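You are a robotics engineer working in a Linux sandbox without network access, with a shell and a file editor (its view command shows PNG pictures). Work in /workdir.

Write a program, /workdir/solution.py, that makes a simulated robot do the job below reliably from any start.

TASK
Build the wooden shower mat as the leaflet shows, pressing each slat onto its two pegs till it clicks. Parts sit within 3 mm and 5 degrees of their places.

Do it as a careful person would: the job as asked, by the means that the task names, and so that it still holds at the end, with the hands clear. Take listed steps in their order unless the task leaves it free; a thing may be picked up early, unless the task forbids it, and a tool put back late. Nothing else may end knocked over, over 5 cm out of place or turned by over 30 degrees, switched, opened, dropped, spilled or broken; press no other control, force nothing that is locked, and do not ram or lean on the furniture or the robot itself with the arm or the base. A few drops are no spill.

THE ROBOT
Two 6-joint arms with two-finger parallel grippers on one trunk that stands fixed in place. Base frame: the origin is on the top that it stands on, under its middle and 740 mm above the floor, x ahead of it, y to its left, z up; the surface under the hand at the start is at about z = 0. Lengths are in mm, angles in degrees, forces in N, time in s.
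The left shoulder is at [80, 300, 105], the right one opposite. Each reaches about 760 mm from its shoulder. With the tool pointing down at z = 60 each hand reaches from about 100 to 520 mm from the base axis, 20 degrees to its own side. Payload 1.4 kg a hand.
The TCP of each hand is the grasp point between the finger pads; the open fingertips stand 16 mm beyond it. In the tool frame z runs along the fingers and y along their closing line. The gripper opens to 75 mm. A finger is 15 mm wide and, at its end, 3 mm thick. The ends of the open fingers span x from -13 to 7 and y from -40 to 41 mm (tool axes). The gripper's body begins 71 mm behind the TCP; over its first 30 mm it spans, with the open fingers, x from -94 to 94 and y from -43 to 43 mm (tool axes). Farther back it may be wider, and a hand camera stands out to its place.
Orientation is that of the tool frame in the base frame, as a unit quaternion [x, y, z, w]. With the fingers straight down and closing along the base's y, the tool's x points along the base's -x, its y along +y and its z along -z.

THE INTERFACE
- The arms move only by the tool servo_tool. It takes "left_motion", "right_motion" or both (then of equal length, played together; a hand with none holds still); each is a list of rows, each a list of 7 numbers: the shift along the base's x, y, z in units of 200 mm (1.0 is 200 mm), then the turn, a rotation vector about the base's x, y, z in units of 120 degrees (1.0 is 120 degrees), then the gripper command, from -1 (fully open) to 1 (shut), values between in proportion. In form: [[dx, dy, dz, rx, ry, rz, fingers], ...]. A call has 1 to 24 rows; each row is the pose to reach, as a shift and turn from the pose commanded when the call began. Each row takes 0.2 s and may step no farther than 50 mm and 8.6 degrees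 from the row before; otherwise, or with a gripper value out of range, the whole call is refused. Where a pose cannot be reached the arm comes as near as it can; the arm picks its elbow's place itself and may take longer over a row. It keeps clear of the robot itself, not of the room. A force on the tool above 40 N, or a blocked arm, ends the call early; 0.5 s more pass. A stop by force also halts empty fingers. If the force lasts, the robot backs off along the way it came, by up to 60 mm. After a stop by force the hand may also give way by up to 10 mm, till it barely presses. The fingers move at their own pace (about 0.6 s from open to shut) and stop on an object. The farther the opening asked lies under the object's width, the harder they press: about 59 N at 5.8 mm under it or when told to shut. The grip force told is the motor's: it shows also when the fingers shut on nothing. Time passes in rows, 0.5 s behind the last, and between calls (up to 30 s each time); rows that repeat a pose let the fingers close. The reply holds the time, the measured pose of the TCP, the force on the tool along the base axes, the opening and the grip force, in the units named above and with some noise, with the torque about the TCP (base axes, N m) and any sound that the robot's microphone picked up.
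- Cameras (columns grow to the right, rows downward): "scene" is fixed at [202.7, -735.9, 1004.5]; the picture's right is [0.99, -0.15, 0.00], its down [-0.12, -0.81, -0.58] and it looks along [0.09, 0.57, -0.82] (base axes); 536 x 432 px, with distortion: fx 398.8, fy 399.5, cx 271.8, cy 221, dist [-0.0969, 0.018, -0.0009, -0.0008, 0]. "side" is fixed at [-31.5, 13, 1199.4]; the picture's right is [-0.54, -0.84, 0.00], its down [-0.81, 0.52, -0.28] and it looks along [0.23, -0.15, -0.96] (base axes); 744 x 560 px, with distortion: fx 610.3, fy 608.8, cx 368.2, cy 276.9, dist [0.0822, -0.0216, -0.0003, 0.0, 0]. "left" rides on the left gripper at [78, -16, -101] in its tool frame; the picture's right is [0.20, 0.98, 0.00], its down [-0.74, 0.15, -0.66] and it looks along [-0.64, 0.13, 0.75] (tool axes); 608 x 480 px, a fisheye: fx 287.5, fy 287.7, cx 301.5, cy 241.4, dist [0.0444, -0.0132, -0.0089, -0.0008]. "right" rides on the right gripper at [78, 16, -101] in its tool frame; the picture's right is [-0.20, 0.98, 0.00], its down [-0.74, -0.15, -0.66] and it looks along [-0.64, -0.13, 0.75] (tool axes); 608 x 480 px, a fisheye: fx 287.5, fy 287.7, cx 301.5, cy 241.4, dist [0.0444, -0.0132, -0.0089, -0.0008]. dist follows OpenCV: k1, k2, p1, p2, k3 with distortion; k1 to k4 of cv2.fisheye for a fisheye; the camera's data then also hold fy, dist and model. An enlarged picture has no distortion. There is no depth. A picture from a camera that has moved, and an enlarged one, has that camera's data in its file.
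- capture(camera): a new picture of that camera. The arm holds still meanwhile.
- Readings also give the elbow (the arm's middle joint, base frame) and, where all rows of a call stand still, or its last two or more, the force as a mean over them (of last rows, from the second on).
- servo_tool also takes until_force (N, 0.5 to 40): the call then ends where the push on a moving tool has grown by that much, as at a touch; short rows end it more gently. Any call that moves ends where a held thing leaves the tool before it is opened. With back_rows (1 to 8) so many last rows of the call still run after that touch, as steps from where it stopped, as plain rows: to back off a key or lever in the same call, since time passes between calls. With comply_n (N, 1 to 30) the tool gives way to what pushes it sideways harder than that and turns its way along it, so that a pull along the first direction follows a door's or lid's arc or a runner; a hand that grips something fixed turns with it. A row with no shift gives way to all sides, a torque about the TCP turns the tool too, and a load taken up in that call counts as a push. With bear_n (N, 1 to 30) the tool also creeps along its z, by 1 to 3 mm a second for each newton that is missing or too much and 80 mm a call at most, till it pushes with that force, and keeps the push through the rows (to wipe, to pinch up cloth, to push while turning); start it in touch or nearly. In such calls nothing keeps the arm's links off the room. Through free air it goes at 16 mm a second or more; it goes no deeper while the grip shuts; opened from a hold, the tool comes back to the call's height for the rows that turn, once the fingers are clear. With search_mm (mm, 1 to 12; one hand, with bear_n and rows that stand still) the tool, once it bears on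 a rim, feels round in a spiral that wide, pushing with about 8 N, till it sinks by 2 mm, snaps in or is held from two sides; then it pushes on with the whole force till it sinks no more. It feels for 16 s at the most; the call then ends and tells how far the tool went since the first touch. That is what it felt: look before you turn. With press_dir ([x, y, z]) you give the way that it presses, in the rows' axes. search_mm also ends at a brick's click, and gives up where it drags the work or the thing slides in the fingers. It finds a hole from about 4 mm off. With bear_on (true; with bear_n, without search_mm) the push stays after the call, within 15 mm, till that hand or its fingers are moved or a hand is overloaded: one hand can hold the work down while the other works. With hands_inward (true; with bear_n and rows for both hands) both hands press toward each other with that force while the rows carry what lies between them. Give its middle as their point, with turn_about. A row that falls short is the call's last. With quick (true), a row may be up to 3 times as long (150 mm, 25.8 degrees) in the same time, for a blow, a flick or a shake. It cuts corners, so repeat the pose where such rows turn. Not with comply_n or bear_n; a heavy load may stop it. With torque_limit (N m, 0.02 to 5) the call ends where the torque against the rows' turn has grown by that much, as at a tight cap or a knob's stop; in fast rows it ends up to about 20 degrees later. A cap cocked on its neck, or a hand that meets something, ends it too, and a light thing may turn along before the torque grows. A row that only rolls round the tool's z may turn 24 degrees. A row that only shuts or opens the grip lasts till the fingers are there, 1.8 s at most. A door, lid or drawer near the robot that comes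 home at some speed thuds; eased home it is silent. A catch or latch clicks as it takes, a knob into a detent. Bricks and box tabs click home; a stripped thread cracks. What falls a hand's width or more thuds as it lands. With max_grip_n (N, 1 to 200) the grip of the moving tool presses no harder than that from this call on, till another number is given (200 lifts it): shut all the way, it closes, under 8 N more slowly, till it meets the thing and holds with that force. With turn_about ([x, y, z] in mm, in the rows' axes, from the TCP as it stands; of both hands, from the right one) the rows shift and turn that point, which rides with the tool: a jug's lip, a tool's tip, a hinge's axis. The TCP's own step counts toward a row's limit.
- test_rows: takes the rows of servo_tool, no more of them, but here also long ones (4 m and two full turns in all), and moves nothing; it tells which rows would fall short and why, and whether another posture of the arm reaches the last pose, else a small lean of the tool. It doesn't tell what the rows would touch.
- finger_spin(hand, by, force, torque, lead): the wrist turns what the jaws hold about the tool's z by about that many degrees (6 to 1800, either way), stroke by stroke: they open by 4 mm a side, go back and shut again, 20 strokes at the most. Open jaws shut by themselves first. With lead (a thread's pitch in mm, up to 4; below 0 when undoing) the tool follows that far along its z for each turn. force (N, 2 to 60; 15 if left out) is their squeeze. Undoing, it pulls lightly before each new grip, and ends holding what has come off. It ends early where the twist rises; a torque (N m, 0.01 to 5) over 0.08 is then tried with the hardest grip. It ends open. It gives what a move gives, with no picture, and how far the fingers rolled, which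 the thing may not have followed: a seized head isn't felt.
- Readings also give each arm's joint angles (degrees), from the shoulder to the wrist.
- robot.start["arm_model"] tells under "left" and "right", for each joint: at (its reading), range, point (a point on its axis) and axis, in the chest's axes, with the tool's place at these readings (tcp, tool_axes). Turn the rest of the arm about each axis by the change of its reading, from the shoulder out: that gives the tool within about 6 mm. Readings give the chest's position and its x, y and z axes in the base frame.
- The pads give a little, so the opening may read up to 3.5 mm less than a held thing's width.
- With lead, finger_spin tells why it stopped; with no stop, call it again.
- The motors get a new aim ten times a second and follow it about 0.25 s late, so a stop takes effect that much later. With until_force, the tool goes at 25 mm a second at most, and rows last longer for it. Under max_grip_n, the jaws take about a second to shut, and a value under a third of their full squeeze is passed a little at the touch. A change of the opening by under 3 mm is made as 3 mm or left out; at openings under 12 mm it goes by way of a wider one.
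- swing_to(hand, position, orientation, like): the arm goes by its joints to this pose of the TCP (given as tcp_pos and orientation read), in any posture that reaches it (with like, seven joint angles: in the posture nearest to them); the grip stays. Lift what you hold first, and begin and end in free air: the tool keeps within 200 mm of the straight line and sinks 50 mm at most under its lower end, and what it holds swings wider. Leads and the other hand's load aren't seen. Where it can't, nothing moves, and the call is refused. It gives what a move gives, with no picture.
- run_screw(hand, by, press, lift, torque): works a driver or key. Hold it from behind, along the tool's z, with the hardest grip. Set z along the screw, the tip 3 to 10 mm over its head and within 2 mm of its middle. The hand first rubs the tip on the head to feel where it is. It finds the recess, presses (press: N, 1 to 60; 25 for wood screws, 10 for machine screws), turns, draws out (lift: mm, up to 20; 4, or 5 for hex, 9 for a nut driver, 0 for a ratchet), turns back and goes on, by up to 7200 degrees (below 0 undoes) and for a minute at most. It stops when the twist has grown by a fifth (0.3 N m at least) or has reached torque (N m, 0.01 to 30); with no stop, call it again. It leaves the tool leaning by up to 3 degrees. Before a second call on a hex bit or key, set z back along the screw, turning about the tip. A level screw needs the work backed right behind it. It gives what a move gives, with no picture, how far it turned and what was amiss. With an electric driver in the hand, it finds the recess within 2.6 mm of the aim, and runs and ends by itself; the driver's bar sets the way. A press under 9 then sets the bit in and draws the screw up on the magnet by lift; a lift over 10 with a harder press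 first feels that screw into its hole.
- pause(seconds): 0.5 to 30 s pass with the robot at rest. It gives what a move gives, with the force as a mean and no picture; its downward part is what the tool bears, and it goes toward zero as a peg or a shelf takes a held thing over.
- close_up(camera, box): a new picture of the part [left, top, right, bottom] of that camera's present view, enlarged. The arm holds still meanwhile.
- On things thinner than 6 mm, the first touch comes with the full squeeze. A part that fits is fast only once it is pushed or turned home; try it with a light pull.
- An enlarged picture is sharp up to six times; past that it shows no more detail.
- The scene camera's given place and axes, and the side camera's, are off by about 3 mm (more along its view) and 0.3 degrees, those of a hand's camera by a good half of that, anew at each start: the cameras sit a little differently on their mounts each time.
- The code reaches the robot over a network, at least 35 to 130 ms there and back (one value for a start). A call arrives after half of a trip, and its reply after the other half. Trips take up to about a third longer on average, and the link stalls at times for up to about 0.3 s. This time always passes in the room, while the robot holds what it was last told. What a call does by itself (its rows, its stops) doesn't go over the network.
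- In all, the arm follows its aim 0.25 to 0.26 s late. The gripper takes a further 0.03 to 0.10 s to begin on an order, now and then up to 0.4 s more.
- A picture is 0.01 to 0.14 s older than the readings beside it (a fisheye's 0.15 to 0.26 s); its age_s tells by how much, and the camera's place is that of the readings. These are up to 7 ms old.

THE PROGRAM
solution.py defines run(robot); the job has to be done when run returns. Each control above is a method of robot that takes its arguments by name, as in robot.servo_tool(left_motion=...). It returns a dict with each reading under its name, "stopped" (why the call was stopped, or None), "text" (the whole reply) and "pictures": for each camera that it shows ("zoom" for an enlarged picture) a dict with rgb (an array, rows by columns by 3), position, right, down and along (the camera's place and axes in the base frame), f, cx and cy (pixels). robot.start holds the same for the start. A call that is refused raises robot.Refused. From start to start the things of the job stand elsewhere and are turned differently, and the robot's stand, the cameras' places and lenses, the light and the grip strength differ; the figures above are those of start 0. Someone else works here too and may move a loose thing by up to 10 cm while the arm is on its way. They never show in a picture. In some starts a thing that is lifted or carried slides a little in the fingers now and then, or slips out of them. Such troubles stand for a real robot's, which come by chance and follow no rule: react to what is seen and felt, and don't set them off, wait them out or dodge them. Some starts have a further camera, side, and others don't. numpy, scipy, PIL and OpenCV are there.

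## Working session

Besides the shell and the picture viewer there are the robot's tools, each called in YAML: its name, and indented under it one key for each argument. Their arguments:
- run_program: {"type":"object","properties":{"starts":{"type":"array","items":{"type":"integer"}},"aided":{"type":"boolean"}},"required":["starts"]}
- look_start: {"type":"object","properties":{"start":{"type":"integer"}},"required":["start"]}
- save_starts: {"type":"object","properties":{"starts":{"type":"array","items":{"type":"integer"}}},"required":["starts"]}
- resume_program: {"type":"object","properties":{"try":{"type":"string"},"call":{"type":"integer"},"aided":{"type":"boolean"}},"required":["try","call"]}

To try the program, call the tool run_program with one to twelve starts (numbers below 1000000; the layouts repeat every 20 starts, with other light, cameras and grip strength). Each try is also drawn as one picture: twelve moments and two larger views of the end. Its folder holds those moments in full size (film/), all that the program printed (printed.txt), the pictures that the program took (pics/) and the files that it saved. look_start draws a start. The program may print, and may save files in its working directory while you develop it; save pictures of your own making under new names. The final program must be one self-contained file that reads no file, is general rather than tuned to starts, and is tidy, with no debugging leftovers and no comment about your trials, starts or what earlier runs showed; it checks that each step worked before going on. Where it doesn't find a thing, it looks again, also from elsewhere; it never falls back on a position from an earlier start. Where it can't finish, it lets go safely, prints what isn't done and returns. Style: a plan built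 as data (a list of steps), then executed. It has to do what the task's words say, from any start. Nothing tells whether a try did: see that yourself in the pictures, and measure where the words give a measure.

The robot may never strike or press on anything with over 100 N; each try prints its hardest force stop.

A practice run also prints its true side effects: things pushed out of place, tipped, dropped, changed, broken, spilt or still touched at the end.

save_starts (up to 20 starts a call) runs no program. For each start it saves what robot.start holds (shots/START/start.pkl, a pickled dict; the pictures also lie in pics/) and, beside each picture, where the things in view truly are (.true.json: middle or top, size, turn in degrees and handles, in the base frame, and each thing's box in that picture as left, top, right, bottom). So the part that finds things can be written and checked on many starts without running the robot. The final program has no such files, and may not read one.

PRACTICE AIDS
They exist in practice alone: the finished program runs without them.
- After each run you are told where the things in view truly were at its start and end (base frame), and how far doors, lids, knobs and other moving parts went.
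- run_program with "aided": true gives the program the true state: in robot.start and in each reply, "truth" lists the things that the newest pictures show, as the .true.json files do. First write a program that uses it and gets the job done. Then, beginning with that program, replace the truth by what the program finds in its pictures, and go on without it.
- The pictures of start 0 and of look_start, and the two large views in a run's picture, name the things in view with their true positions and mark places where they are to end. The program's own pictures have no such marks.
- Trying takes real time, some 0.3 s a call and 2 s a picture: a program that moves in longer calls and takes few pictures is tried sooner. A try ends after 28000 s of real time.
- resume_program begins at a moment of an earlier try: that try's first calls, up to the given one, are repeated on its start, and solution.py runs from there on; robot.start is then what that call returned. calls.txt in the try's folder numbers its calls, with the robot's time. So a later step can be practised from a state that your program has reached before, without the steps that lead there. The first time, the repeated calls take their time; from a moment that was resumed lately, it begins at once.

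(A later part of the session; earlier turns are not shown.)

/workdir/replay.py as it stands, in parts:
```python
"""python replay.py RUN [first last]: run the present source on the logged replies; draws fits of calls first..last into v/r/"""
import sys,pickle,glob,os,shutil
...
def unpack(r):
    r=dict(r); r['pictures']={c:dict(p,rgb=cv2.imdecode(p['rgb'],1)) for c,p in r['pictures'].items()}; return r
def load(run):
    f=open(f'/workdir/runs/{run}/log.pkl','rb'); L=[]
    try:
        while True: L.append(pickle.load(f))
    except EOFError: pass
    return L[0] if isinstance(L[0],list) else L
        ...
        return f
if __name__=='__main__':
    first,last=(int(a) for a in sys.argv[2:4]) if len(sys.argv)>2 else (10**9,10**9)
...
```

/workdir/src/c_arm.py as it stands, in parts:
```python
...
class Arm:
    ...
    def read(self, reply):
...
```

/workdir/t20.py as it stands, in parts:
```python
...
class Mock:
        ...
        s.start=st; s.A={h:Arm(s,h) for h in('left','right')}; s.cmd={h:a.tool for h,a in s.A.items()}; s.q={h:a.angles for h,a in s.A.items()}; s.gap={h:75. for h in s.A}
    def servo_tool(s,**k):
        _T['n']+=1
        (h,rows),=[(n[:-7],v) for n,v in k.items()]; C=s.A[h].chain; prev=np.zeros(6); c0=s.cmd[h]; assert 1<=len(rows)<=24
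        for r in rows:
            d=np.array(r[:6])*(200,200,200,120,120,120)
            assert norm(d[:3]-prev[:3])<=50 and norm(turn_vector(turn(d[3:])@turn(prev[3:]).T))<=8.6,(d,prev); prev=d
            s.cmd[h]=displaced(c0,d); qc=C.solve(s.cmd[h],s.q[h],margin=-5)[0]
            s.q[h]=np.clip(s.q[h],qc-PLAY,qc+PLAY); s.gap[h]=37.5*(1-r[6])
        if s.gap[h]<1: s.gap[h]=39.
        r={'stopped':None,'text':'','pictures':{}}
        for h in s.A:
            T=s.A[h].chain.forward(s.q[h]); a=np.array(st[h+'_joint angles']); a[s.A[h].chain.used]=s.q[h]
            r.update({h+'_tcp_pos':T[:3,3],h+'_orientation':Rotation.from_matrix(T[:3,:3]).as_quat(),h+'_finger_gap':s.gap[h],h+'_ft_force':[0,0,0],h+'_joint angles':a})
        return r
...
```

run_program:
  starts: [75,56,57,59,60,62,69,72,78,66]

```text
start 75: the program ran to its end; ended at 894 s after 509 calls; force stops 0; side effects: none; picture: runs/015_start75/film.png
truly, at the start (base frame, mm): cream slat middle [290.0, 320.0, 20.0], turned 0.0 degrees; cream slat middle [235.0, -180.0, 20.0], turned 13.0 degrees; cream slat middle [522.0, 532.0, 20.0], turned 100.0 degrees; cream slat middle [453.0, -110.0, 20.0], turned 0.0 degrees; orange slat middle [289.0, 501.0, 20.0], turned 46.0 degrees; orange slat middle [290.0, -110.0, 20.0], turned 0.0 degrees; orange slat middle [529.0, 401.0, 20.0], turned 175.0 degrees; orange slat middle [491.0, -260.0, 20.0], turned 163.0 degrees; brown slat middle [290.0, 396.0, 20.0], turned 0.0 degrees; brown slat middle [316.0, -287.0, 20.0], turned 18.0 degrees; brown slat middle [453.0, 320.0, 20.0], turned 0.0 degrees; brown slat middle [453.0, -186.0, 20.0], turned 0.0 degrees; drainage grid middle [370.0, 105.0, 20.0], turned -90.0 degrees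; shower mat kit board middle [370.0, 105.0, 10.0], turned -90.0 degrees; leaflet middle [640.0, 105.0, 133.0], turned -90.0 degrees
truly, at the end (base frame, mm): cream slat middle [343.0, 181.0, 27.0], turned -90.0 degrees; cream slat middle [293.0, 79.0, 27.0], turned 0.0 degrees; cream slat middle [445.0, 131.0, 27.0], turned 0.0 degrees; cream slat middle [395.0, 29.0, 27.0], turned 90.0 degrees; orange slat middle [293.0, 181.0, 27.0], turned -90.0 degrees; orange slat middle [293.0, 29.0, 27.0], turned 0.0 degrees; orange slat middle [445.0, 181.0, 27.0], turned -179.0 degrees; orange slat middle [445.0, 29.0, 27.0], turned -90.0 degrees; brown slat middle [243.0, 181.0, 27.0], turned -90.0 degrees; brown slat middle [293.0, -21.0, 27.0], turned 0.0 degrees; brown slat middle [445.0, 231.0, 27.0], turned 0.0 degrees; brown slat middle [495.0, 29.0, 27.0], turned 90.0 degrees
cream slat, far left: test drop
brown slat, far left: test drop
brown slat, near right: test drop
All twelve slats clicked home.

start 56: the program ran to its end; ended at 908 s after 564 calls; force stops 0; side effects: none; picture: runs/015_start56/film.png
truly, at the start (base frame, mm): cream slat middle [255.0, 232.0, 20.0], turned -178.0 degrees; cream slat middle [240.0, -290.0, 20.0], turned -14.0 degrees; cream slat middle [418.0, 402.0, 20.0], turned 20.0 degrees; cream slat middle [453.0, -210.0, 20.0], turned 0.0 degrees; orange slat middle [207.0, 402.0, 20.0], turned 36.0 degrees; orange slat middle [290.0, -210.0, 20.0], turned 0.0 degrees; orange slat middle [453.0, 296.0, 20.0], turned 0.0 degrees; orange slat middle [520.0, -390.0, 20.0], turned -122.0 degrees; brown slat middle [290.0, 296.0, 20.0], turned 0.0 degrees; brown slat middle [297.0, -415.0, 20.0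], turned 162.0 degrees; brown slat middle [453.0, 220.0, 20.0], turned 0.0 degrees; brown slat middle [453.0, -286.0, 20.0], turned 0.0 degrees; drainage grid middle [370.0, 5.0, 20.0], turned -90.0 degrees; shower mat kit board middle [370.0, 5.0, 10.0], turned -90.0 degrees; leaflet middle [647.0, -10.0, 133.0], turned -90.0 degrees
truly, at the end (base frame, mm): cream slat middle [344.0, 81.0, 27.0], turned 90.0 degrees; cream slat middle [294.0, -21.0, 27.0], turned 0.0 degrees; cream slat middle [446.0, 31.0, 27.0], turned 0.0 degrees; cream slat middle [396.0, -71.0, 27.0], turned 90.0 degrees; orange slat middle [294.0, 81.0, 27.0], turned -90.0 degrees; orange slat middle [294.0, -71.0, 27.0], turned 0.0 degrees; orange slat middle [446.0, 81.0, 27.0], turned 0.0 degrees; orange slat middle [446.0, -71.0, 27.0], turned -90.0 degrees; brown slat middle [244.0, 81.0, 27.0], turned -90.0 degrees; brown slat middle [294.0, -121.0, 27.0], turned -180.0 degrees; brown slat middle [446.0, 131.0, 27.0], turned 0.0 degrees; brown slat middle [496.0, -71.0, 27.0], turned 90.0 degrees
cream slat, near left: test drop
orange slat, far right: test drop
orange slat, near right: test drop
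orange slat, near left: test drop
brown slat, near left: test drop
brown slat, far right: test drop
All twelve slats clicked home.

start 57: the program ran to its end; ended at 833 s after 494 calls; force stops 0; side effects: none; picture: runs/015_start57/film.png
truly, at the start (base frame, mm): cream slat middle [290.0, 220.0, 20.0], turned 0.0 degrees; cream slat middle [290.0, -286.0, 20.0], turned 0.0 degrees; cream slat middle [489.0, 447.0, 18.0], turned -121.0 degrees; cream slat middle [453.0, -210.0, 20.0], turned 0.0 degrees; orange slat middle [245.0, 448.0, 16.0], turned -174.0 degrees; orange slat middle [290.0, -210.0, 20.0], turned 0.0 degrees; orange slat middle [453.0, 296.0, 20.0], turned 0.0 degrees; orange slat middle [428.0, -414.0, 20.0], turned -72.0 degrees; brown slat middle [286.0, 345.0, 20.0], turned -142.0 degrees; brown slat middle [230.0, -434.0, 19.0], turned 82.0 degrees; brown slat middle [453.0, 220.0, 20.0], turned 0.0 degrees; brown slat middle [453.0, -286.0, 20.0], turned 0.0 degrees; drainage grid middle [370.0, 5.0, 20.0], turned -90.0 degrees; shower mat kit board middle [370.0, 5.0, 10.0], turned -90.0 degrees; leaflet middle [644.0, 17.0, 133.0], turned -91.0 degrees
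truly, at the end (base frame, mm): cream slat middle [343.0, 81.0, 27.0], turned -90.0 degrees; cream slat middle [294.0, -21.0, 27.0], turned 0.0 degrees; cream slat middle [445.0, 31.0, 27.0], turned -180.0 degrees; cream slat middle [396.0, -71.0, 27.0], turned 91.0 degrees; orange slat middle [445.0, 81.0, 27.0], turned -180.0 degrees; orange slat middle [294.0, -71.0, 27.0], turned 0.0 degrees; orange slat middle [293.0, 81.0, 27.0], turned -90.0 degrees; orange slat middle [446.0, -71.0, 27.0], turned 90.0 degrees; brown slat middle [243.0, 81.0, 27.0], turned 90.0 degrees; brown slat middle [496.0, -71.0, 27.0], turned -90.0 degrees; brown slat middle [445.0, 131.0, 27.0], turned 1.0 degrees; brown slat middle [294.0, -121.0, 27.0], turned 0.0 degrees
cream slat, far right: test drop
orange slat, far right: test drop
orange slat, near left: test drop
orange slat, far left: test drop
All twelve slats clicked home.

start 59: the program ran to its end; ended at 918 s after 534 calls; force stops 0; side effects: none; picture: runs/015_start59/film.png
truly, at the start (base frame, mm): cream slat middle [290.0, 220.0, 20.0], turned 0.0 degrees; cream slat middle [290.0, -286.0, 20.0], turned 0.0 degrees; cream slat middle [475.0, 438.0, 20.0], turned -79.0 degrees; cream slat middle [453.0, -210.0, 20.0], turned 0.0 degrees; orange slat middle [215.0, 397.0, 20.0], turned -162.0 degrees; orange slat middle [220.0, -201.0, 20.0], turned 5.0 degrees; orange slat middle [453.0, 296.0, 20.0], turned 0.0 degrees; orange slat middle [430.0, -391.0, 20.0], turned 95.0 degrees; brown slat middle [290.0, 296.0, 20.0], turned 0.0 degrees; brown slat middle [516.0, -393.0, 20.0], turned 107.0 degrees; brown slat middle [453.0, 220.0, 20.0], turned 0.0 degrees; brown slat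 middle [453.0, -286.0, 20.0], turned 0.0 degrees; drainage grid middle [370.0, 5.0, 20.0], turned -90.0 degrees; shower mat kit board middle [370.0, 5.0, 10.0], turned -90.0 degrees; leaflet middle [644.0, 7.0, 133.0], turned -91.0 degrees
truly, at the end (base frame, mm): cream slat middle [343.0, 81.0, 27.0], turned -90.0 degrees; cream slat middle [294.0, -21.0, 27.0], turned 0.0 degrees; cream slat middle [445.0, 31.0, 27.0], turned -180.0 degrees; cream slat middle [396.0, -71.0, 27.0], turned 90.0 degrees; orange slat middle [293.0, 81.0, 27.0], turned 90.0 degrees; orange slat middle [294.0, -71.0, 27.0], turned 0.0 degrees; orange slat middle [445.0, 81.0, 27.0], turned 0.0 degrees; orange slat middle [446.0, -71.0, 27.0], turned -90.0 degrees; brown slat middle [243.0, 81.0, 27.0], turned -90.0 degrees; brown slat middle [496.0, -70.0, 27.0], turned -90.0 degrees; brown slat middle [445.0, 131.0, 27.0], turned 0.0 degrees; brown slat middle [294.0, -121.0, 27.0], turned 0.0 degrees
cream slat, near right: test drop
cream slat, far right: test drop
orange slat, far right: test drop
orange slat, near right: test drop
brown slat, far left: test drop
brown slat, near right: test drop
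brown slat, far right: test drop
All twelve slats clicked home.

start 60: the program ran to its end; ended at 787 s after 308 calls; force stops 0; side effects: none; picture: runs/015_start60/film.png
truly, at the start (base frame, mm): cream slat middle [252.0, 167.0, 20.0], turned -14.0 degrees; cream slat middle [290.0, -336.0, 20.0], turned 0.0 degrees; cream slat middle [460.0, 378.0, 20.0], turned 31.0 degrees; cream slat middle [453.0, -260.0, 20.0], turned 0.0 degrees; orange slat middle [248.0, 352.0, 20.0], turned -131.0 degrees; orange slat middle [220.0, -240.0, 20.0], turned 171.0 degrees; orange slat middle [498.0, 277.0, 20.0], turned -178.0 degrees; orange slat middle [519.0, -506.0, 14.0], turned 30.0 degrees; brown slat middle [290.0, 246.0, 20.0], turned 0.0 degrees; brown slat middle [213.0, -481.0, 18.0], turned 173.0 degrees; brown slat middle [453.0, 170.0, 20.0], turned 0.0 degrees; brown slat middle [429.0, -370.0, 20.0], turned -105.0 degrees; drainage grid middle [370.0, -45.0, 20.0], turned -90.0 degrees; shower mat kit board middle [370.0, -45.0, 10.0], turned -90.0 degrees; leaflet middle [642.0, -65.0, 133.0], turned -90.0 degrees
truly, at the end (base frame, mm): cream slat middle [364.0, 50.0, 40.0], turned -91.0 degrees; cream slat middle [290.0, -336.0, 20.0], turned 0.0 degrees; cream slat middle [446.0, -19.0, 27.0], turned 0.0 degrees; cream slat middle [453.0, -260.0, 20.0], turned 0.0 degrees; orange slat middle [248.0, 352.0, 20.0], turned -131.0 degrees; orange slat middle [220.0, -240.0, 20.0], turned 171.0 degrees; orange slat middle [498.0, 277.0, 20.0], turned -178.0 degrees; orange slat middle [519.0, -506.0, 14.0], turned 30.0 degrees; brown slat middle [290.0, 246.0, 20.0], turned 0.0 degrees; brown slat middle [213.0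, -481.0, 18.0], turned 174.0 degrees; brown slat middle [453.0, 170.0, 20.0], turned 0.0 degrees; brown slat middle [429.0, -370.0, 20.0], turned -105.0 degrees; tape strip middle [439.0, 810.0, 97.0], its own corners [[417.0, 797.0, 124.0], [438.0, 785.0, 124.0], [460.0, 822.0, 69.0], [439.0, 834.0, 69.0]], 73% lying open
cream slat, far left: test drop
cream slat, near left: test drop
cream slat, near left: the slat is not where it was seen
cream slat, near left: the slat is not where it was seen
cream slat, near left: the slat is not where it was seen
cream slat, near left: the slat is not where it was seen
cream slat, near left: the slat is not where it was seen
cream slat, near left: the slat is not where it was seen
cream slat, near left: the slat is not where it was seen
cream slat, near left: the slat is not where it was seen
cream slat, near left: the slat is not where it was seen
Not done: cream slat, near left; cream slat, near right; cream slat, far right; orange slat, far right; orange slat, near right; orange slat, near left; orange slat, far left; brown slat, far left; brown slat, near left; brown slat, near right; brown slat, far right

start 62: the program ran to its end; ended at 798 s after 487 calls; force stops 0; side effects: none; picture: runs/015_start62/film.png
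truly, at the start (base frame, mm): cream slat middle [290.0, 220.0, 20.0], turned 0.0 degrees; cream slat middle [349.0, -392.0, 20.0], turned -80.0 degrees; cream slat middle [515.0, 450.0, 18.0], turned 47.0 degrees; cream slat middle [453.0, -210.0, 20.0], turned 0.0 degrees; orange slat middle [361.0, 417.0, 20.0], turned -9.0 degrees; orange slat middle [290.0, -210.0, 20.0], turned 0.0 degrees; orange slat middle [453.0, 296.0, 20.0], turned 0.0 degrees; orange slat middle [536.0, -405.0, 20.0], turned -174.0 degrees; brown slat middle [214.0, 326.0, 20.0], turned -128.0 degrees; brown slat middle [227.0, -424.0, 20.0], turned 163.0 degrees; brown slat middle [453.0, 220.0, 20.0], turned 0.0 degrees; brown slat middle [453.0, -286.0, 20.0], turned 0.0 degrees; drainage grid middle [370.0, 5.0, 20.0], turned -90.0 degrees; shower mat kit board middle [370.0, 5.0, 10.0], turned -90.0 degrees; leaflet middle [650.0, 45.0, 133.0], turned -90.0 degrees
truly, at the end (base frame, mm): cream slat middle [344.0, 81.0, 27.0], turned -90.0 degrees; cream slat middle [294.0, -21.0, 27.0], turned 0.0 degrees; cream slat middle [446.0, 31.0, 27.0], turned 0.0 degrees; cream slat middle [396.0, -71.0, 27.0], turned 90.0 degrees; orange slat middle [446.0, 81.0, 27.0], turned 0.0 degrees; orange slat middle [294.0, -71.0, 27.0], turned 0.0 degrees; orange slat middle [294.0, 81.0, 27.0], turned -90.0 degrees; orange slat middle [446.0, -71.0, 27.0], turned -90.0 degrees; brown slat middle [244.0, 81.0, 27.0], turned 90.0 degrees; brown slat middle [294.0, -121.0, 27.0], turned -180.0 degrees; brown slat middle [446.0, 131.0, 27.0], turned 0.0 degrees; brown slat middle [496.0, -71.0, 27.0], turned 90.0 degrees
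cream slat, far right: test drop
brown slat, far left: test drop
brown slat, near left: test drop
brown slat, near right: test drop
All twelve slats clicked home.

start 69: the program ran to its end; ended at 756 s after 439 calls; force stops 0; side effects: none; picture: runs/015_start69/film.png
truly, at the start (base frame, mm): cream slat middle [457.0, 448.0, 17.0], turned -169.0 degrees; cream slat middle [290.0, -286.0, 20.0], turned 0.0 degrees; cream slat middle [509.0, 369.0, 20.0], turned 174.0 degrees; cream slat middle [453.0, -210.0, 20.0], turned 0.0 degrees; orange slat middle [255.0, 440.0, 19.0], turned 149.0 degrees; orange slat middle [300.0, -195.0, 20.0], turned -178.0 degrees; orange slat middle [453.0, 296.0, 20.0], turned 0.0 degrees; orange slat middle [233.0, -441.0, 15.0], turned -7.0 degrees; brown slat middle [195.0, 251.0, 19.0], turned -166.0 degrees; brown slat middle [385.0, -438.0, 18.0], turned 108.0 degrees; brown slat middle [453.0, 220.0, 20.0], turned 0.0 degrees; brown slat middle [531.0, -308.0, 20.0], turned 40.0 degrees; drainage grid middle [370.0, 5.0, 20.0], turned -90.0 degrees; shower mat kit board middle [370.0, 5.0, 10.0], turned -90.0 degrees; leaflet middle [640.0, 5.0, 133.0], turned -90.0 degrees
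truly, at the end (base frame, mm): cream slat middle [445.0, 31.0, 27.0], turned -180.0 degrees; cream slat middle [293.0, -20.0, 27.0], turned 0.0 degrees; cream slat middle [343.0, 82.0, 27.0], turned 90.0 degrees; cream slat middle [395.0, -71.0, 27.0], turned 90.0 degrees; orange slat middle [445.0, 81.0, 27.0], turned -180.0 degrees; orange slat middle [445.0, -71.0, 27.0], turned -90.0 degrees; orange slat middle [293.0, 82.0, 27.0], turned -90.0 degrees; orange slat middle [293.0, -70.0, 27.0], turned 0.0 degrees; brown slat middle [243.0, 82.0, 27.0], turned -90.0 degrees; brown slat middle [293.0, -120.0, 27.0], turned 180.0 degrees; brown slat middle [446.0, 131.0, 27.0], turned 0.0 degrees; brown slat middle [495.0, -71.0, 27.0], turned 90.0 degrees
brown slat, far left: test drop
All twelve slats clicked home.

start 72: the program ran to its end; ended at 1317 s after 855 calls; force stops 0; side effects: none; picture: runs/015_start72/film.png
truly, at the start (base frame, mm): cream slat middle [240.0, 220.0, 20.0], turned 0.0 degrees; cream slat middle [240.0, -286.0, 20.0], turned 0.0 degrees; cream slat middle [403.0, 372.0, 20.0], turned 0.0 degrees; cream slat middle [403.0, -210.0, 20.0], turned 0.0 degrees; orange slat middle [237.0, 401.0, 20.0], turned -83.0 degrees; orange slat middle [240.0, -210.0, 20.0], turned 0.0 degrees; orange slat middle [403.0, 296.0, 20.0], turned 0.0 degrees; orange slat middle [411.0, -436.0, 18.0], turned 73.0 degrees; brown slat middle [389.0, 444.0, 17.0], turned 0.0 degrees; brown slat middle [288.0, -408.0, 20.0], turned -90.0 degrees; brown slat middle [403.0, 220.0, 20.0], turned 0.0 degrees; brown slat middle [430.0, -297.0, 20.0], turned 1.0 degrees; drainage grid middle [320.0, 5.0, 20.0], turned -90.0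 degrees; shower mat kit board middle [320.0, 5.0, 10.0], turned -90.0 degrees; leaflet middle [590.0, 5.0, 133.0], turned -90.0 degrees
truly, at the end (base frame, mm): cream slat middle [294.0, 81.0, 27.0], turned -90.0 degrees; cream slat middle [281.0, -295.0, 20.0], turned 0.0 degrees; cream slat middle [396.0, 31.0, 27.0], turned 0.0 degrees; cream slat middle [403.0, -210.0, 20.0], turned 0.0 degrees; orange slat middle [237.0, 401.0, 20.0], turned -83.0 degrees; orange slat middle [240.0, -210.0, 20.0], turned 0.0 degrees; orange slat middle [403.0, 296.0, 20.0], turned 0.0 degrees; orange slat middle [411.0, -437.0, 18.0], turned 73.0 degrees; brown slat middle [389.0, 445.0, 16.0], turned 0.0 degrees; brown slat middle [288.0, -408.0, 20.0], turned -90.0 degrees; brown slat middle [403.0, 220.0, 20.0], turned 0.0 degrees; brown slat middle [430.0, -297.0, 20.0], turned 1.0 degrees
cream slat, near left: test drop
cream slat, near right: test drop
cream slat, near right: the slat did not go onto its pegs
cream slat, near right: the slat did not go onto its pegs
cream slat, near right: the slat did not go onto its pegs
cream slat, near right: the slat did not go onto its pegs
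cream slat, near right: the slat did not go onto its pegs
cream slat, near right: the slat did not go onto its pegs
cream slat, near right: the slat did not go onto its pegs
cream slat, near right: the slat did not go onto its pegs
cream slat, near right: the slat did not go onto its pegs
Not done: cream slat, near right; cream slat, far right; orange slat, far right; orange slat, near right; orange slat, near left; orange slat, far left; brown slat, far left; brown slat, near left; brown slat, near right; brown slat, far right

start 78: the program ran to its end; ended at 916 s after 524 calls; force stops 0; side effects: none; picture: runs/015_start78/film.png
truly, at the start (base frame, mm): cream slat middle [290.0, 220.0, 20.0], turned 0.0 degrees; cream slat middle [290.0, -286.0, 20.0], turned 0.0 degrees; cream slat middle [413.0, 363.0, 20.0], turned -175.0 degrees; cream slat middle [453.0, -210.0, 20.0], turned 0.0 degrees; orange slat middle [201.0, 403.0, 19.0], turned -176.0 degrees; orange slat middle [475.0, -282.0, 20.0], turned 172.0 degrees; orange slat middle [453.0, 296.0, 20.0], turned 0.0 degrees; orange slat middle [453.0, -362.0, 20.0], turned 0.0 degrees; brown slat middle [290.0, 296.0, 20.0], turned 0.0 degrees; brown slat middle [212.0, -195.0, 20.0], turned 174.0 degrees; brown slat middle [453.0, 220.0, 20.0], turned 0.0 degrees; brown slat middle [407.0, -430.0, 18.0], turned -6.0 degrees; drainage grid middle [370.0, 5.0, 20.0], turned -90.0 degrees; shower mat kit board middle [370.0, 5.0, 10.0], turned -90.0 degrees; leaflet middle [643.0, -25.0, 133.0], turned -90.0 degrees
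truly, at the end (base frame, mm): cream slat middle [344.0, 81.0, 27.0], turned -90.0 degrees; cream slat middle [294.0, -21.0, 27.0], turned 0.0 degrees; cream slat middle [446.0, 31.0, 27.0], turned -180.0 degrees; cream slat middle [396.0, -71.0, 27.0], turned 90.0 degrees; orange slat middle [294.0, 81.0, 27.0], turned 90.0 degrees; orange slat middle [446.0, -71.0, 27.0], turned -90.0 degrees; orange slat middle [446.0, 81.0, 27.0], turned 0.0 degrees; orange slat middle [294.0, -71.0, 27.0], turned 0.0 degrees; brown slat middle [244.0, 81.0, 27.0], turned -90.0 degrees; brown slat middle [496.0, -71.0, 27.0], turned 90.0 degrees; brown slat middle [445.0, 131.0, 27.0], turned 0.0 degrees; brown slat middle [294.0, -121.0, 27.0], turned 0.0 degrees
orange slat, far right: test drop
orange slat, near right: test drop
brown slat, near left: test drop
brown slat, near left: the slat was lost from sight
brown slat, near left: the slat is held too near its end
All twelve slats clicked home.

start 66: the program ran to its end; ended at 2042 s after 810 calls; force stops 0; side effects: none; picture: runs/015_start66/film.png
truly, at the start (base frame, mm): cream slat middle [240.0, 170.0, 20.0], turned 0.0 degrees; cream slat middle [240.0, -336.0, 20.0], turned 0.0 degrees; cream slat middle [476.0, 361.0, 20.0], turned -134.0 degrees; cream slat middle [403.0, -260.0, 20.0], turned 0.0 degrees; orange slat middle [251.0, 375.0, 20.0], turned -85.0 degrees; orange slat middle [234.0, -234.0, 20.0], turned -176.0 degrees; orange slat middle [403.0, 246.0, 20.0], turned 0.0 degrees; orange slat middle [450.0, -447.0, 20.0], turned 132.0 degrees; brown slat middle [240.0, 246.0, 20.0], turned 0.0 degrees; brown slat middle [216.0, -481.0, 19.0], turned -31.0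 degrees; brown slat middle [403.0, 170.0, 20.0], turned 0.0 degrees; brown slat middle [403.0, -336.0, 20.0], turned 0.0 degrees; drainage grid middle [320.0, -45.0, 20.0], turned -90.0 degrees; shower mat kit board middle [320.0, -45.0, 10.0], turned -90.0 degrees; leaflet middle [590.0, -45.0, 133.0], turned -90.0 degrees
truly, at the end (base frame, mm): cream slat middle [293.0, 31.0, 27.0], turned -90.0 degrees; cream slat middle [243.0, -71.0, 27.0], turned 0.0 degrees; cream slat middle [395.0, -19.0, 27.0], turned -180.0 degrees; cream slat middle [345.0, -121.0, 27.0], turned 90.0 degrees; orange slat middle [251.0, 375.0, 20.0], turned -85.0 degrees; orange slat middle [249.0, -142.0, 39.0], turned 178.0 degrees; orange slat middle [403.0, 246.0, 20.0], turned 0.0 degrees; orange slat middle [395.0, -121.0, 27.0], turned -89.0 degrees; brown slat middle [240.0, 246.0, 20.0], turned 0.0 degrees; brown slat middle [216.0, -481.0, 19.0], turned -31.0 degrees; brown slat middle [403.0, 170.0, 20.0], turned 0.0 degrees; brown slat middle [403.0, -336.0, 20.0], turned 0.0 degrees
cream slat, near right: test drop
orange slat, near right: test drop
orange slat, near right: no orange slat is within reach
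orange slat, near right: no orange slat is within reach
orange slat, near right: no orange slat is within reach
orange slat, near right: no orange slat is within reach
orange slat, near right: no orange slat is within reach
orange slat, near right: no orange slat is within reach
orange slat, near right: no orange slat is within reach
orange slat, near right: no orange slat is within reach
orange slat, near right: no orange slat is within reach
Not done: orange slat, near right; orange slat, near left; orange slat, far left; brown slat, far left; brown slat, near left; brown slat, near right; brown slat, far right
```

```bash
cd /workdir; ./tr.sh 015_start72 | cut -c1-330 | head -8;  grep -v '  send\|    step' runs/015_start60/trace.txt | sed 's/[bo] [0-9][^|]*|//g' | awk '/TESTDROP/{n++} n>=2' | cut -c1-220 | head -22; echo; grep -v '  send\|    step' runs/015_start66/trace.txt | sed 's/[bc] [0-9][^|]*|//g' | awk '/TESTDROP/{n++} n>=2' | cut -c1-220 | head -12; ls runs/015_start72/pics | head -5; ls runs/015_start72/film
```

```text
== 015_start72
24 l(0,8)58 ag 0.8 P(0,-0,1) F20 17 snap I(0.99,0.3,-0.3) cre 0
52 l(13,0)58 ag D0.34,[259.3,191.9,70.3] !! 64 test drop
69 l(0,0)58 ag 2.8 0.7 P(0,0,1) F28 22 snap I(0.95,0.3,-0.8) cre 1
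103 r(13,-8)58 ag D0.85,[255.4,-59.1,72.8] !! 116 test drop
121 r(0,0)52 ag 1.6 0.7 P(-0,1,8) 0.8 P(-1,0,8) 1.0 P(2,0,8) 0.5 P(-2,-0,8) 1.2 P(-0,1,8) 2.3 0.9 P(0,-1,8) !! 183 the slat did not go onto its pegs
 0.9 I(0.91,1.2,0.3)215 r(13,0)58 ag 1.4 1.0 P(-1,0,9) 1.3 0.8 P(-1,0,8) 0.3 P(2,-0,8) 1.1 P(-1,-0,9) 1.0 P(-1,1,9) 1.1 P(-0,-1,9) !! 276 the slat did not go onto its pegs
 1.3 I(0.99,1.7,0.1)291 r(0,-8)58 ag 1.4 0.3 P(0,0,9) 0.7 P(-0,-1,9) 0.2 P(2,-0,8) 0.3 P(-2,-0,9) 0.4 P(0,2,8) 0.7 P(-1,-2,8) !! 351 the slat did not go onto its pegs
  90 TESTDROP 1 [341.5  28.5  75.1]
  91 SETBACK test drop
  93   look left c93 1379 0.86 [ 1.6  0.2 -2.   0.4  0.2 -0.1] spread [0.2 0.1 0.1 0.1 0.1 0. ] 
  93   loose     c 286,-337,19 y180 t1 e343 | c 449,-261,19 y180 t1 e380 |    o 247,355,17 y49 t1 e171
  93   on top cream     c 286,-337,19 y180 t1 e343 | c 449,-261,19 y180 t1 e380 |    o 247,355,17 y49 t1 e171
  99 grid by scene (array([369.6, -53.2,  -0. ]), np.float64(-0.18974575412670153))
 102 grid by side (array([365.9, -42.9,  -0. ]), np.float64(-0.10825395524275955))
 102   loose     c 286,-337,19 y180 t1 e343 | c 449,-261,19 y180 t1 e380 |    o 247,351,19 y49 t1 e302
 102   loose     c 286,-337,19 y180 t1 e330 | c 449,-261,19 y180 t1 e383 |    o 247,351,19 y49 t1 e302
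 102   loose     c 286,-337,19 y180 t1 e330 | c 449,-261,19 y180 t1 e383 |    o 247,351,19 y49 t1 e302
 102   on top cream     c 286,-337,19 y180 t1 e330 | c 449,-261,19 y180 t1 e383 |    o 247,351,19 y49 t1 e302
 102   on top cream     c 286,-337,19 y180 t1 e330 | c 449,-261,19 y180 t1 e383 |    o 247,351,19 y49 t1 e302
 102   on top cream     c 286,-337,19 y180 t1 e330 | c 449,-261,19 y180 t1 e383 |    o 247,351,19 y49 t1 e302
 105   look left c105 1774 0.89 [ 0.1  0.8  1.9 -0.1  0.  -0.1] spread [0.2 0.2 0.2 0.1 0.1 0. ] 
 105   loose     c 286,-337,19 y180 t1 e330 | c 449,-261,19 y180 t1 e383 |    o 247,351,19 y49 t0 e135
 105   on top cream     c 286,-337,19 y180 t1 e330 | c 449,-261,19 y180 t1 e383 |    o 247,351,19 y49 t0 e135
 111   look right c111 2067 0.89 [ 0.3  2.   0.5  0.2 -0.1 -0. ] spread [0.2 0.1 0.2 0.  0.1 0. ] 
 111   loose     c 287,-337,20 y1 t1 e76 | c 449,-262,20 y180 t0 e148 |    o 247,351,19 y49 t0 e135
 111   on top cream     c 287,-337,20 y1 t1 e76 | c 449,-262,20 y180 t0 e148 |    o 247,351,19 y49 t0 e135
 116   look left c116 548 0.91 [ 1.4  1.8  2.  -0.6 -0.2  0.3] spread [0.5 0.5 0.8 0.2 0.2 0.1] 
 116   loose     c 287,-337,20 y1 t1 e76 | c 449,-262,20 y180 t0 e148 |    o 246,351,19 y49 t0 e142
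 116   on top cream     c 287,-337,20 y1 t1 e76 | c 449,-262,20 y180 t0 e148 |    o 246,351,19 y49 t0 e142

 211 TESTDROP 0.56 [ 251.  -167.2   67.9]
 212 SETBACK test drop
 215   look right c215 1370 0.83 [-0.5 -0.1  0.3 -0.1 -0.   0. ] spread [0.2 0.1 0.2 0.  0.1 0. ] 
 215   loose     o 399,247,20 y0 t1 e356 | o 248,375,20 y95 t1 e350
 215   on top orange     o 399,247,20 y0 t1 e356 | o 248,375,20 y95 t1 e350
 221 grid by scene (array([315. , -37.2,  -0. ]), np.float64(0.28943262749716525))
 224 grid by side (array([317.8, -46.3,  -0. ]), np.float64(-0.11560105953342815))
 224   loose     o 400,247,20 y0 t1 e360 | o 249,375,20 y95 t1 e360
 224   loose     o 400,247,20 y0 t1 e360 | o 249,375,20 y95 t1 e360
 224   loose     o 400,247,20 y0 t1 e360 | o 249,375,20 y95 t1 e360
 224   on top orange     o 400,247,20 y0 t1 e360 | o 249,375,20 y95 t1 e360
 224   on top orange     o 400,247,20 y0 t1 e360 | o 249,375,20 y95 t1 e360
000_left.json
000_left.png
000_right.json
000_right.png
000_scene.json
00_0s.png
01_63s.png
02_101s.png
03_149s.png
04_209s.png
05_300s.png
06_469s.png
07_643s.png
08_839s.png
09_984s.png
10_1156s.png
11_1317s.png
```

```bash
cd /workdir && cat > pic.py <<'P'
"""pic.py run:call ... -> v/a.png (2 columns)"""
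import sys; A=sys.argv[1:]; sys.argv=sys.argv[:1]
exec(open('replay.py').read().replace("__name__=='__main__'","False"))
I=[]; logs={}
for a in A:
    r,n=a.split(':'); r=r if '_' in r else sorted(glob.glob(f'runs/*_start{r}'))[-1][5:]
    if r not in logs: logs={r:load(r)}
    im=list(unpack(logs[r][int(n)][2])['pictures'].values())[0]['rgb']
    im=cv2.resize((255*(im/255.)**0.75).astype(np.uint8)[:,:,::-1],(608,480)); cv2.putText(im,a,(5,20),0,0.7,(0,255,255),2); I.append(im)
while len(I)%2: I.append(I[0]*0)
cv2.imwrite('v/a.png',np.vstack([np.hstack(I[i:i+2]) for i in range(0,len(I),2)]))
P
python pic.py 72:121 72:215 60:93 60:105 66:215 66:222
```

```text
(no output)
```

View /workdir/v/a.png

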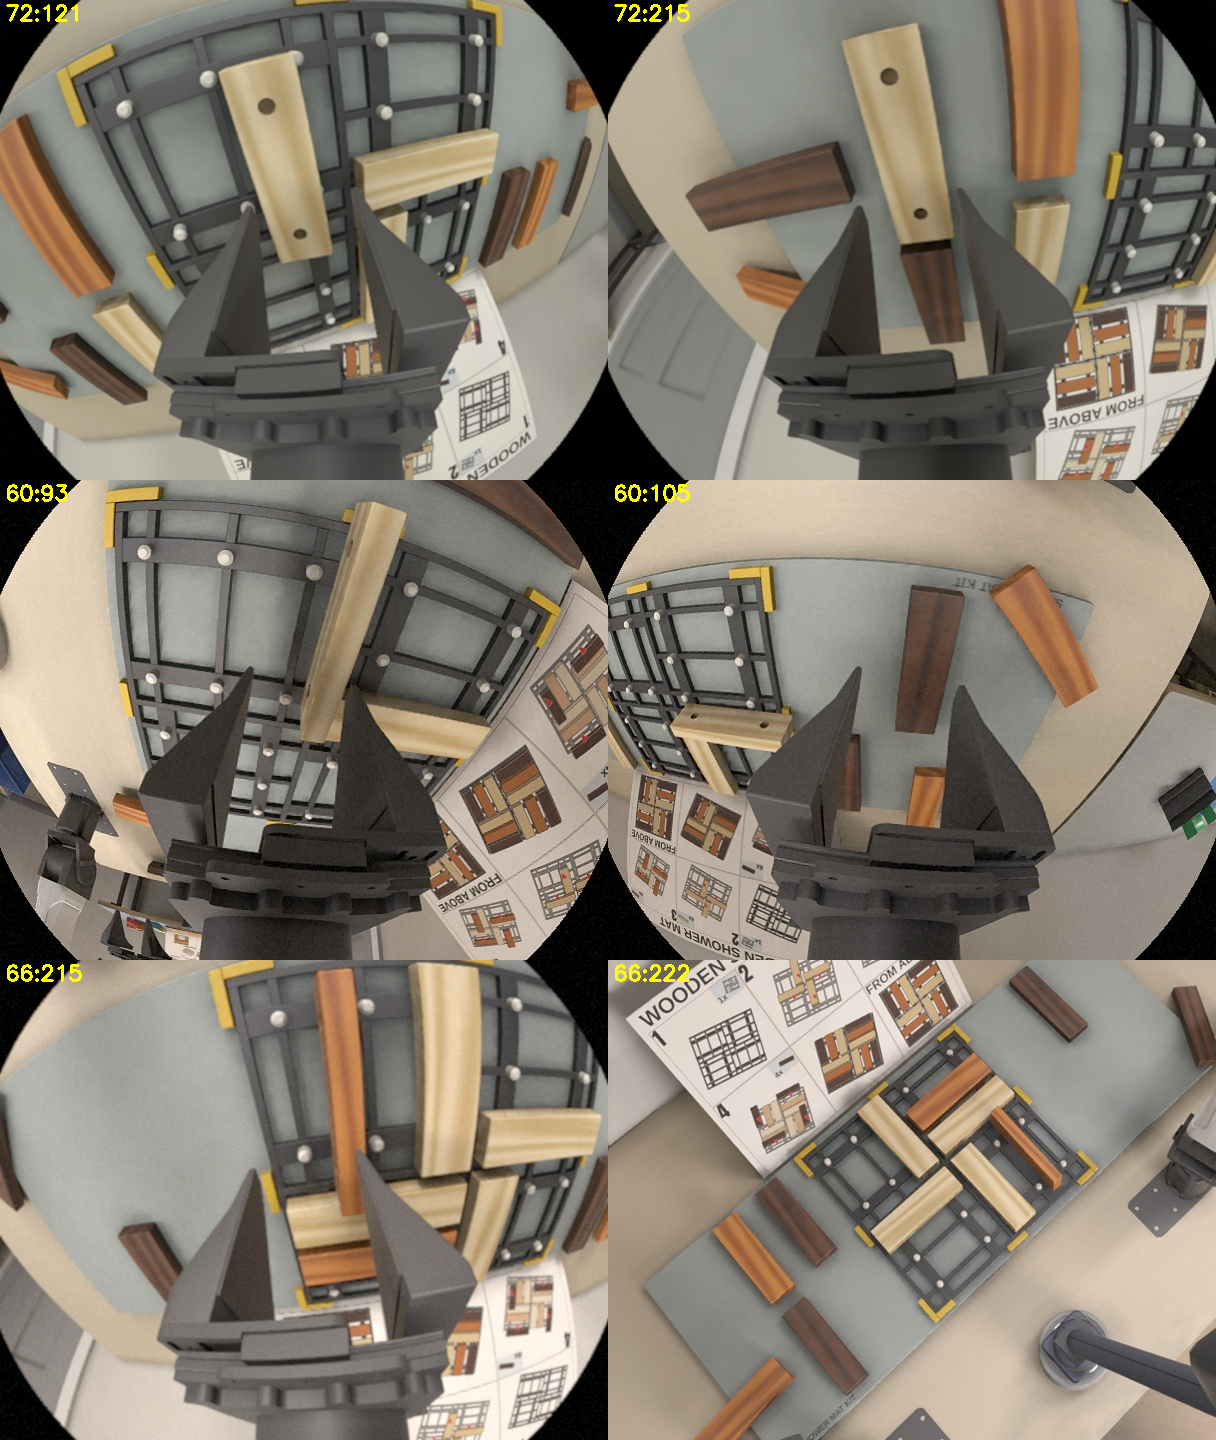

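```bash
cd /workdir; cat > t31.py <<'P'
import sys; A=sys.argv[1:]; sys.argv=sys.argv[:1]
exec(open('replay.py').read().replace("__name__=='__main__'","False"))
for r in A:
    L=load(r); st={}; k=0
    for n,(m,a,rep) in enumerate(L):
        if m!='servo_tool' or isinstance(rep,str): continue
        h=[x[:-7] for x in a if x.endswith('_motion')][0]; g=rep[h+'_finger_gap']; shut=a[h+'_motion'][-1][6]>0.9; p=np.array(rep[h+'_tcp_pos'])
        if shut and h not in st and g>30: st[h]=(p,rep['clock'],n); k+=1
        elif h in st and not shut: del st[h]
        elif h in st and (g<30 or 'left the tool' in str(rep['stopped'])):
            p0,t0,n0=st.pop(h); print(r,'grip no',k,'call',n,n-n0,'moved',(p-p0).round(),'dt',round(rep['clock']-t0,1),'rows',len(a[h+'_motion']),str(rep['stopped'])[:20])
P
python t31.py 011_start0 012_start0 012_start9 014_start55 014_start41 014_start50; ./tr.sh 015_start75 | head -5 | cut -c1-200; grep -v '  send\|    step' runs/015_start75/trace.txt | grep -A12 "grasp left.*\[ *5[12]" | cut -c1-200 | head -16
```

```text
011_start0 grip no 8 call 283 2 moved [ -6. -81.  50.] dt 3.9 rows 12 stopped in row 6 (le
012_start0 grip no 5 call 190 2 moved [  2. 216.  56.] dt 4.6 rows 18 stopped in row 11 (r
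012_start0 grip no 6 call 210 2 moved [86. 52. 58.] dt 4.8 rows 17 stopped in row 9 (ri
012_start9 grip no 2 call 74 2 moved [ -3. -45.  48.] dt 4.0 rows 24 stopped in row 5 (le
012_start9 grip no 3 call 91 1 moved [-1. -0. 23.] dt 2.2 rows 7 stopped in row 6 (le
014_start55 grip no 1 call 36 3 moved [ 60. -37.  52.] dt 4.5 rows 17 stopped in row 6 (le
014_start41 grip no 3 call 106 1 moved [-1.  0. 25.] dt 2.4 rows 7 stopped in row 7 (ri
== 015_start75
24 l(0,22)52 aagg H44(142,0.95:-1,2,-1) D0.26,[535.5,411.,,57.4] !! 46 test drop
51 l(0,29)58 agg 1.4 0.8 P(1,-1,0) F16 12 snap I(0.98,0.9,1.5) cre 0
88 l(0,8)58 ag 1.7 0.9 P(0,0,1) F24 20 snap I(1.0,0.2,-0.4) cre 1
130 r(13,8)58 ag 0.8 P(-0,-0,2) F16 17 snap I(0.98,0.3,0.9) cre 2
  24 grasp left (0, 22) 52 10.0 [528.7 534.2  20.3] middle []
  29   look left c29 229 0.88 [ -8.8  -3.1 -12.1  -2.2   1.9   0.4] spread [0.2 0.2 0.3 0.2 0.1 0.1] 
  29   track 149 0.86 [ 0.2 -0.4  0.7  0.  -0.2 -0.4] spread [0.3 0.2 0.4 1.1 0.2 0.2]
  29 at 20 [ -0.7   8.6 -11.1   3.2   3.1   1. ]
  33   look left c33 259 0.89 [-1.5 -1.  -0.8 -0.2 -0.   0. ] spread [0.1 0.2 0.3 0.2 0.1 0.1] 
  33   track 186 0.86 [ 0.1 -0.3  0.2  0.  -0.   0.1] spread [0.4 0.1 0.4 1.1 0.3 0.1]
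  33 at 20 [-0.   1.5 -3.1  1.5  0.9  0. ]
  37   look left c37 218 0.81 [ 1.9 -0.1  0.5  0.2  0.  -0.2] spread [0.2 0.1 0.3 0.2 0.1 0.1] 
  37   track 175 0.86 [ 0.1 -0.2  0.1 -0.1 -0.1  0.1] spread [0.3 0.1 0.3 1.  0.2 0.1]
  37 at 0 [ 0.7 -2.   3.6  1.1  0.6 -0. ]
  41   look left c41 229 0.86 [0.3 0.4 0.2 0.  0.  0. ] spread [0.1 0.1 0.3 0.2 0.1 0.1] 
  41   track 184 0.89 [-0.   0.  -0.1  0.  -0.1  0. ] spread [0.3 0.1 0.3 0.9 0.2 0.1]
  41 at 0 [ 0.2 -0.4  1.3  1.6  0.7  0.2]
```

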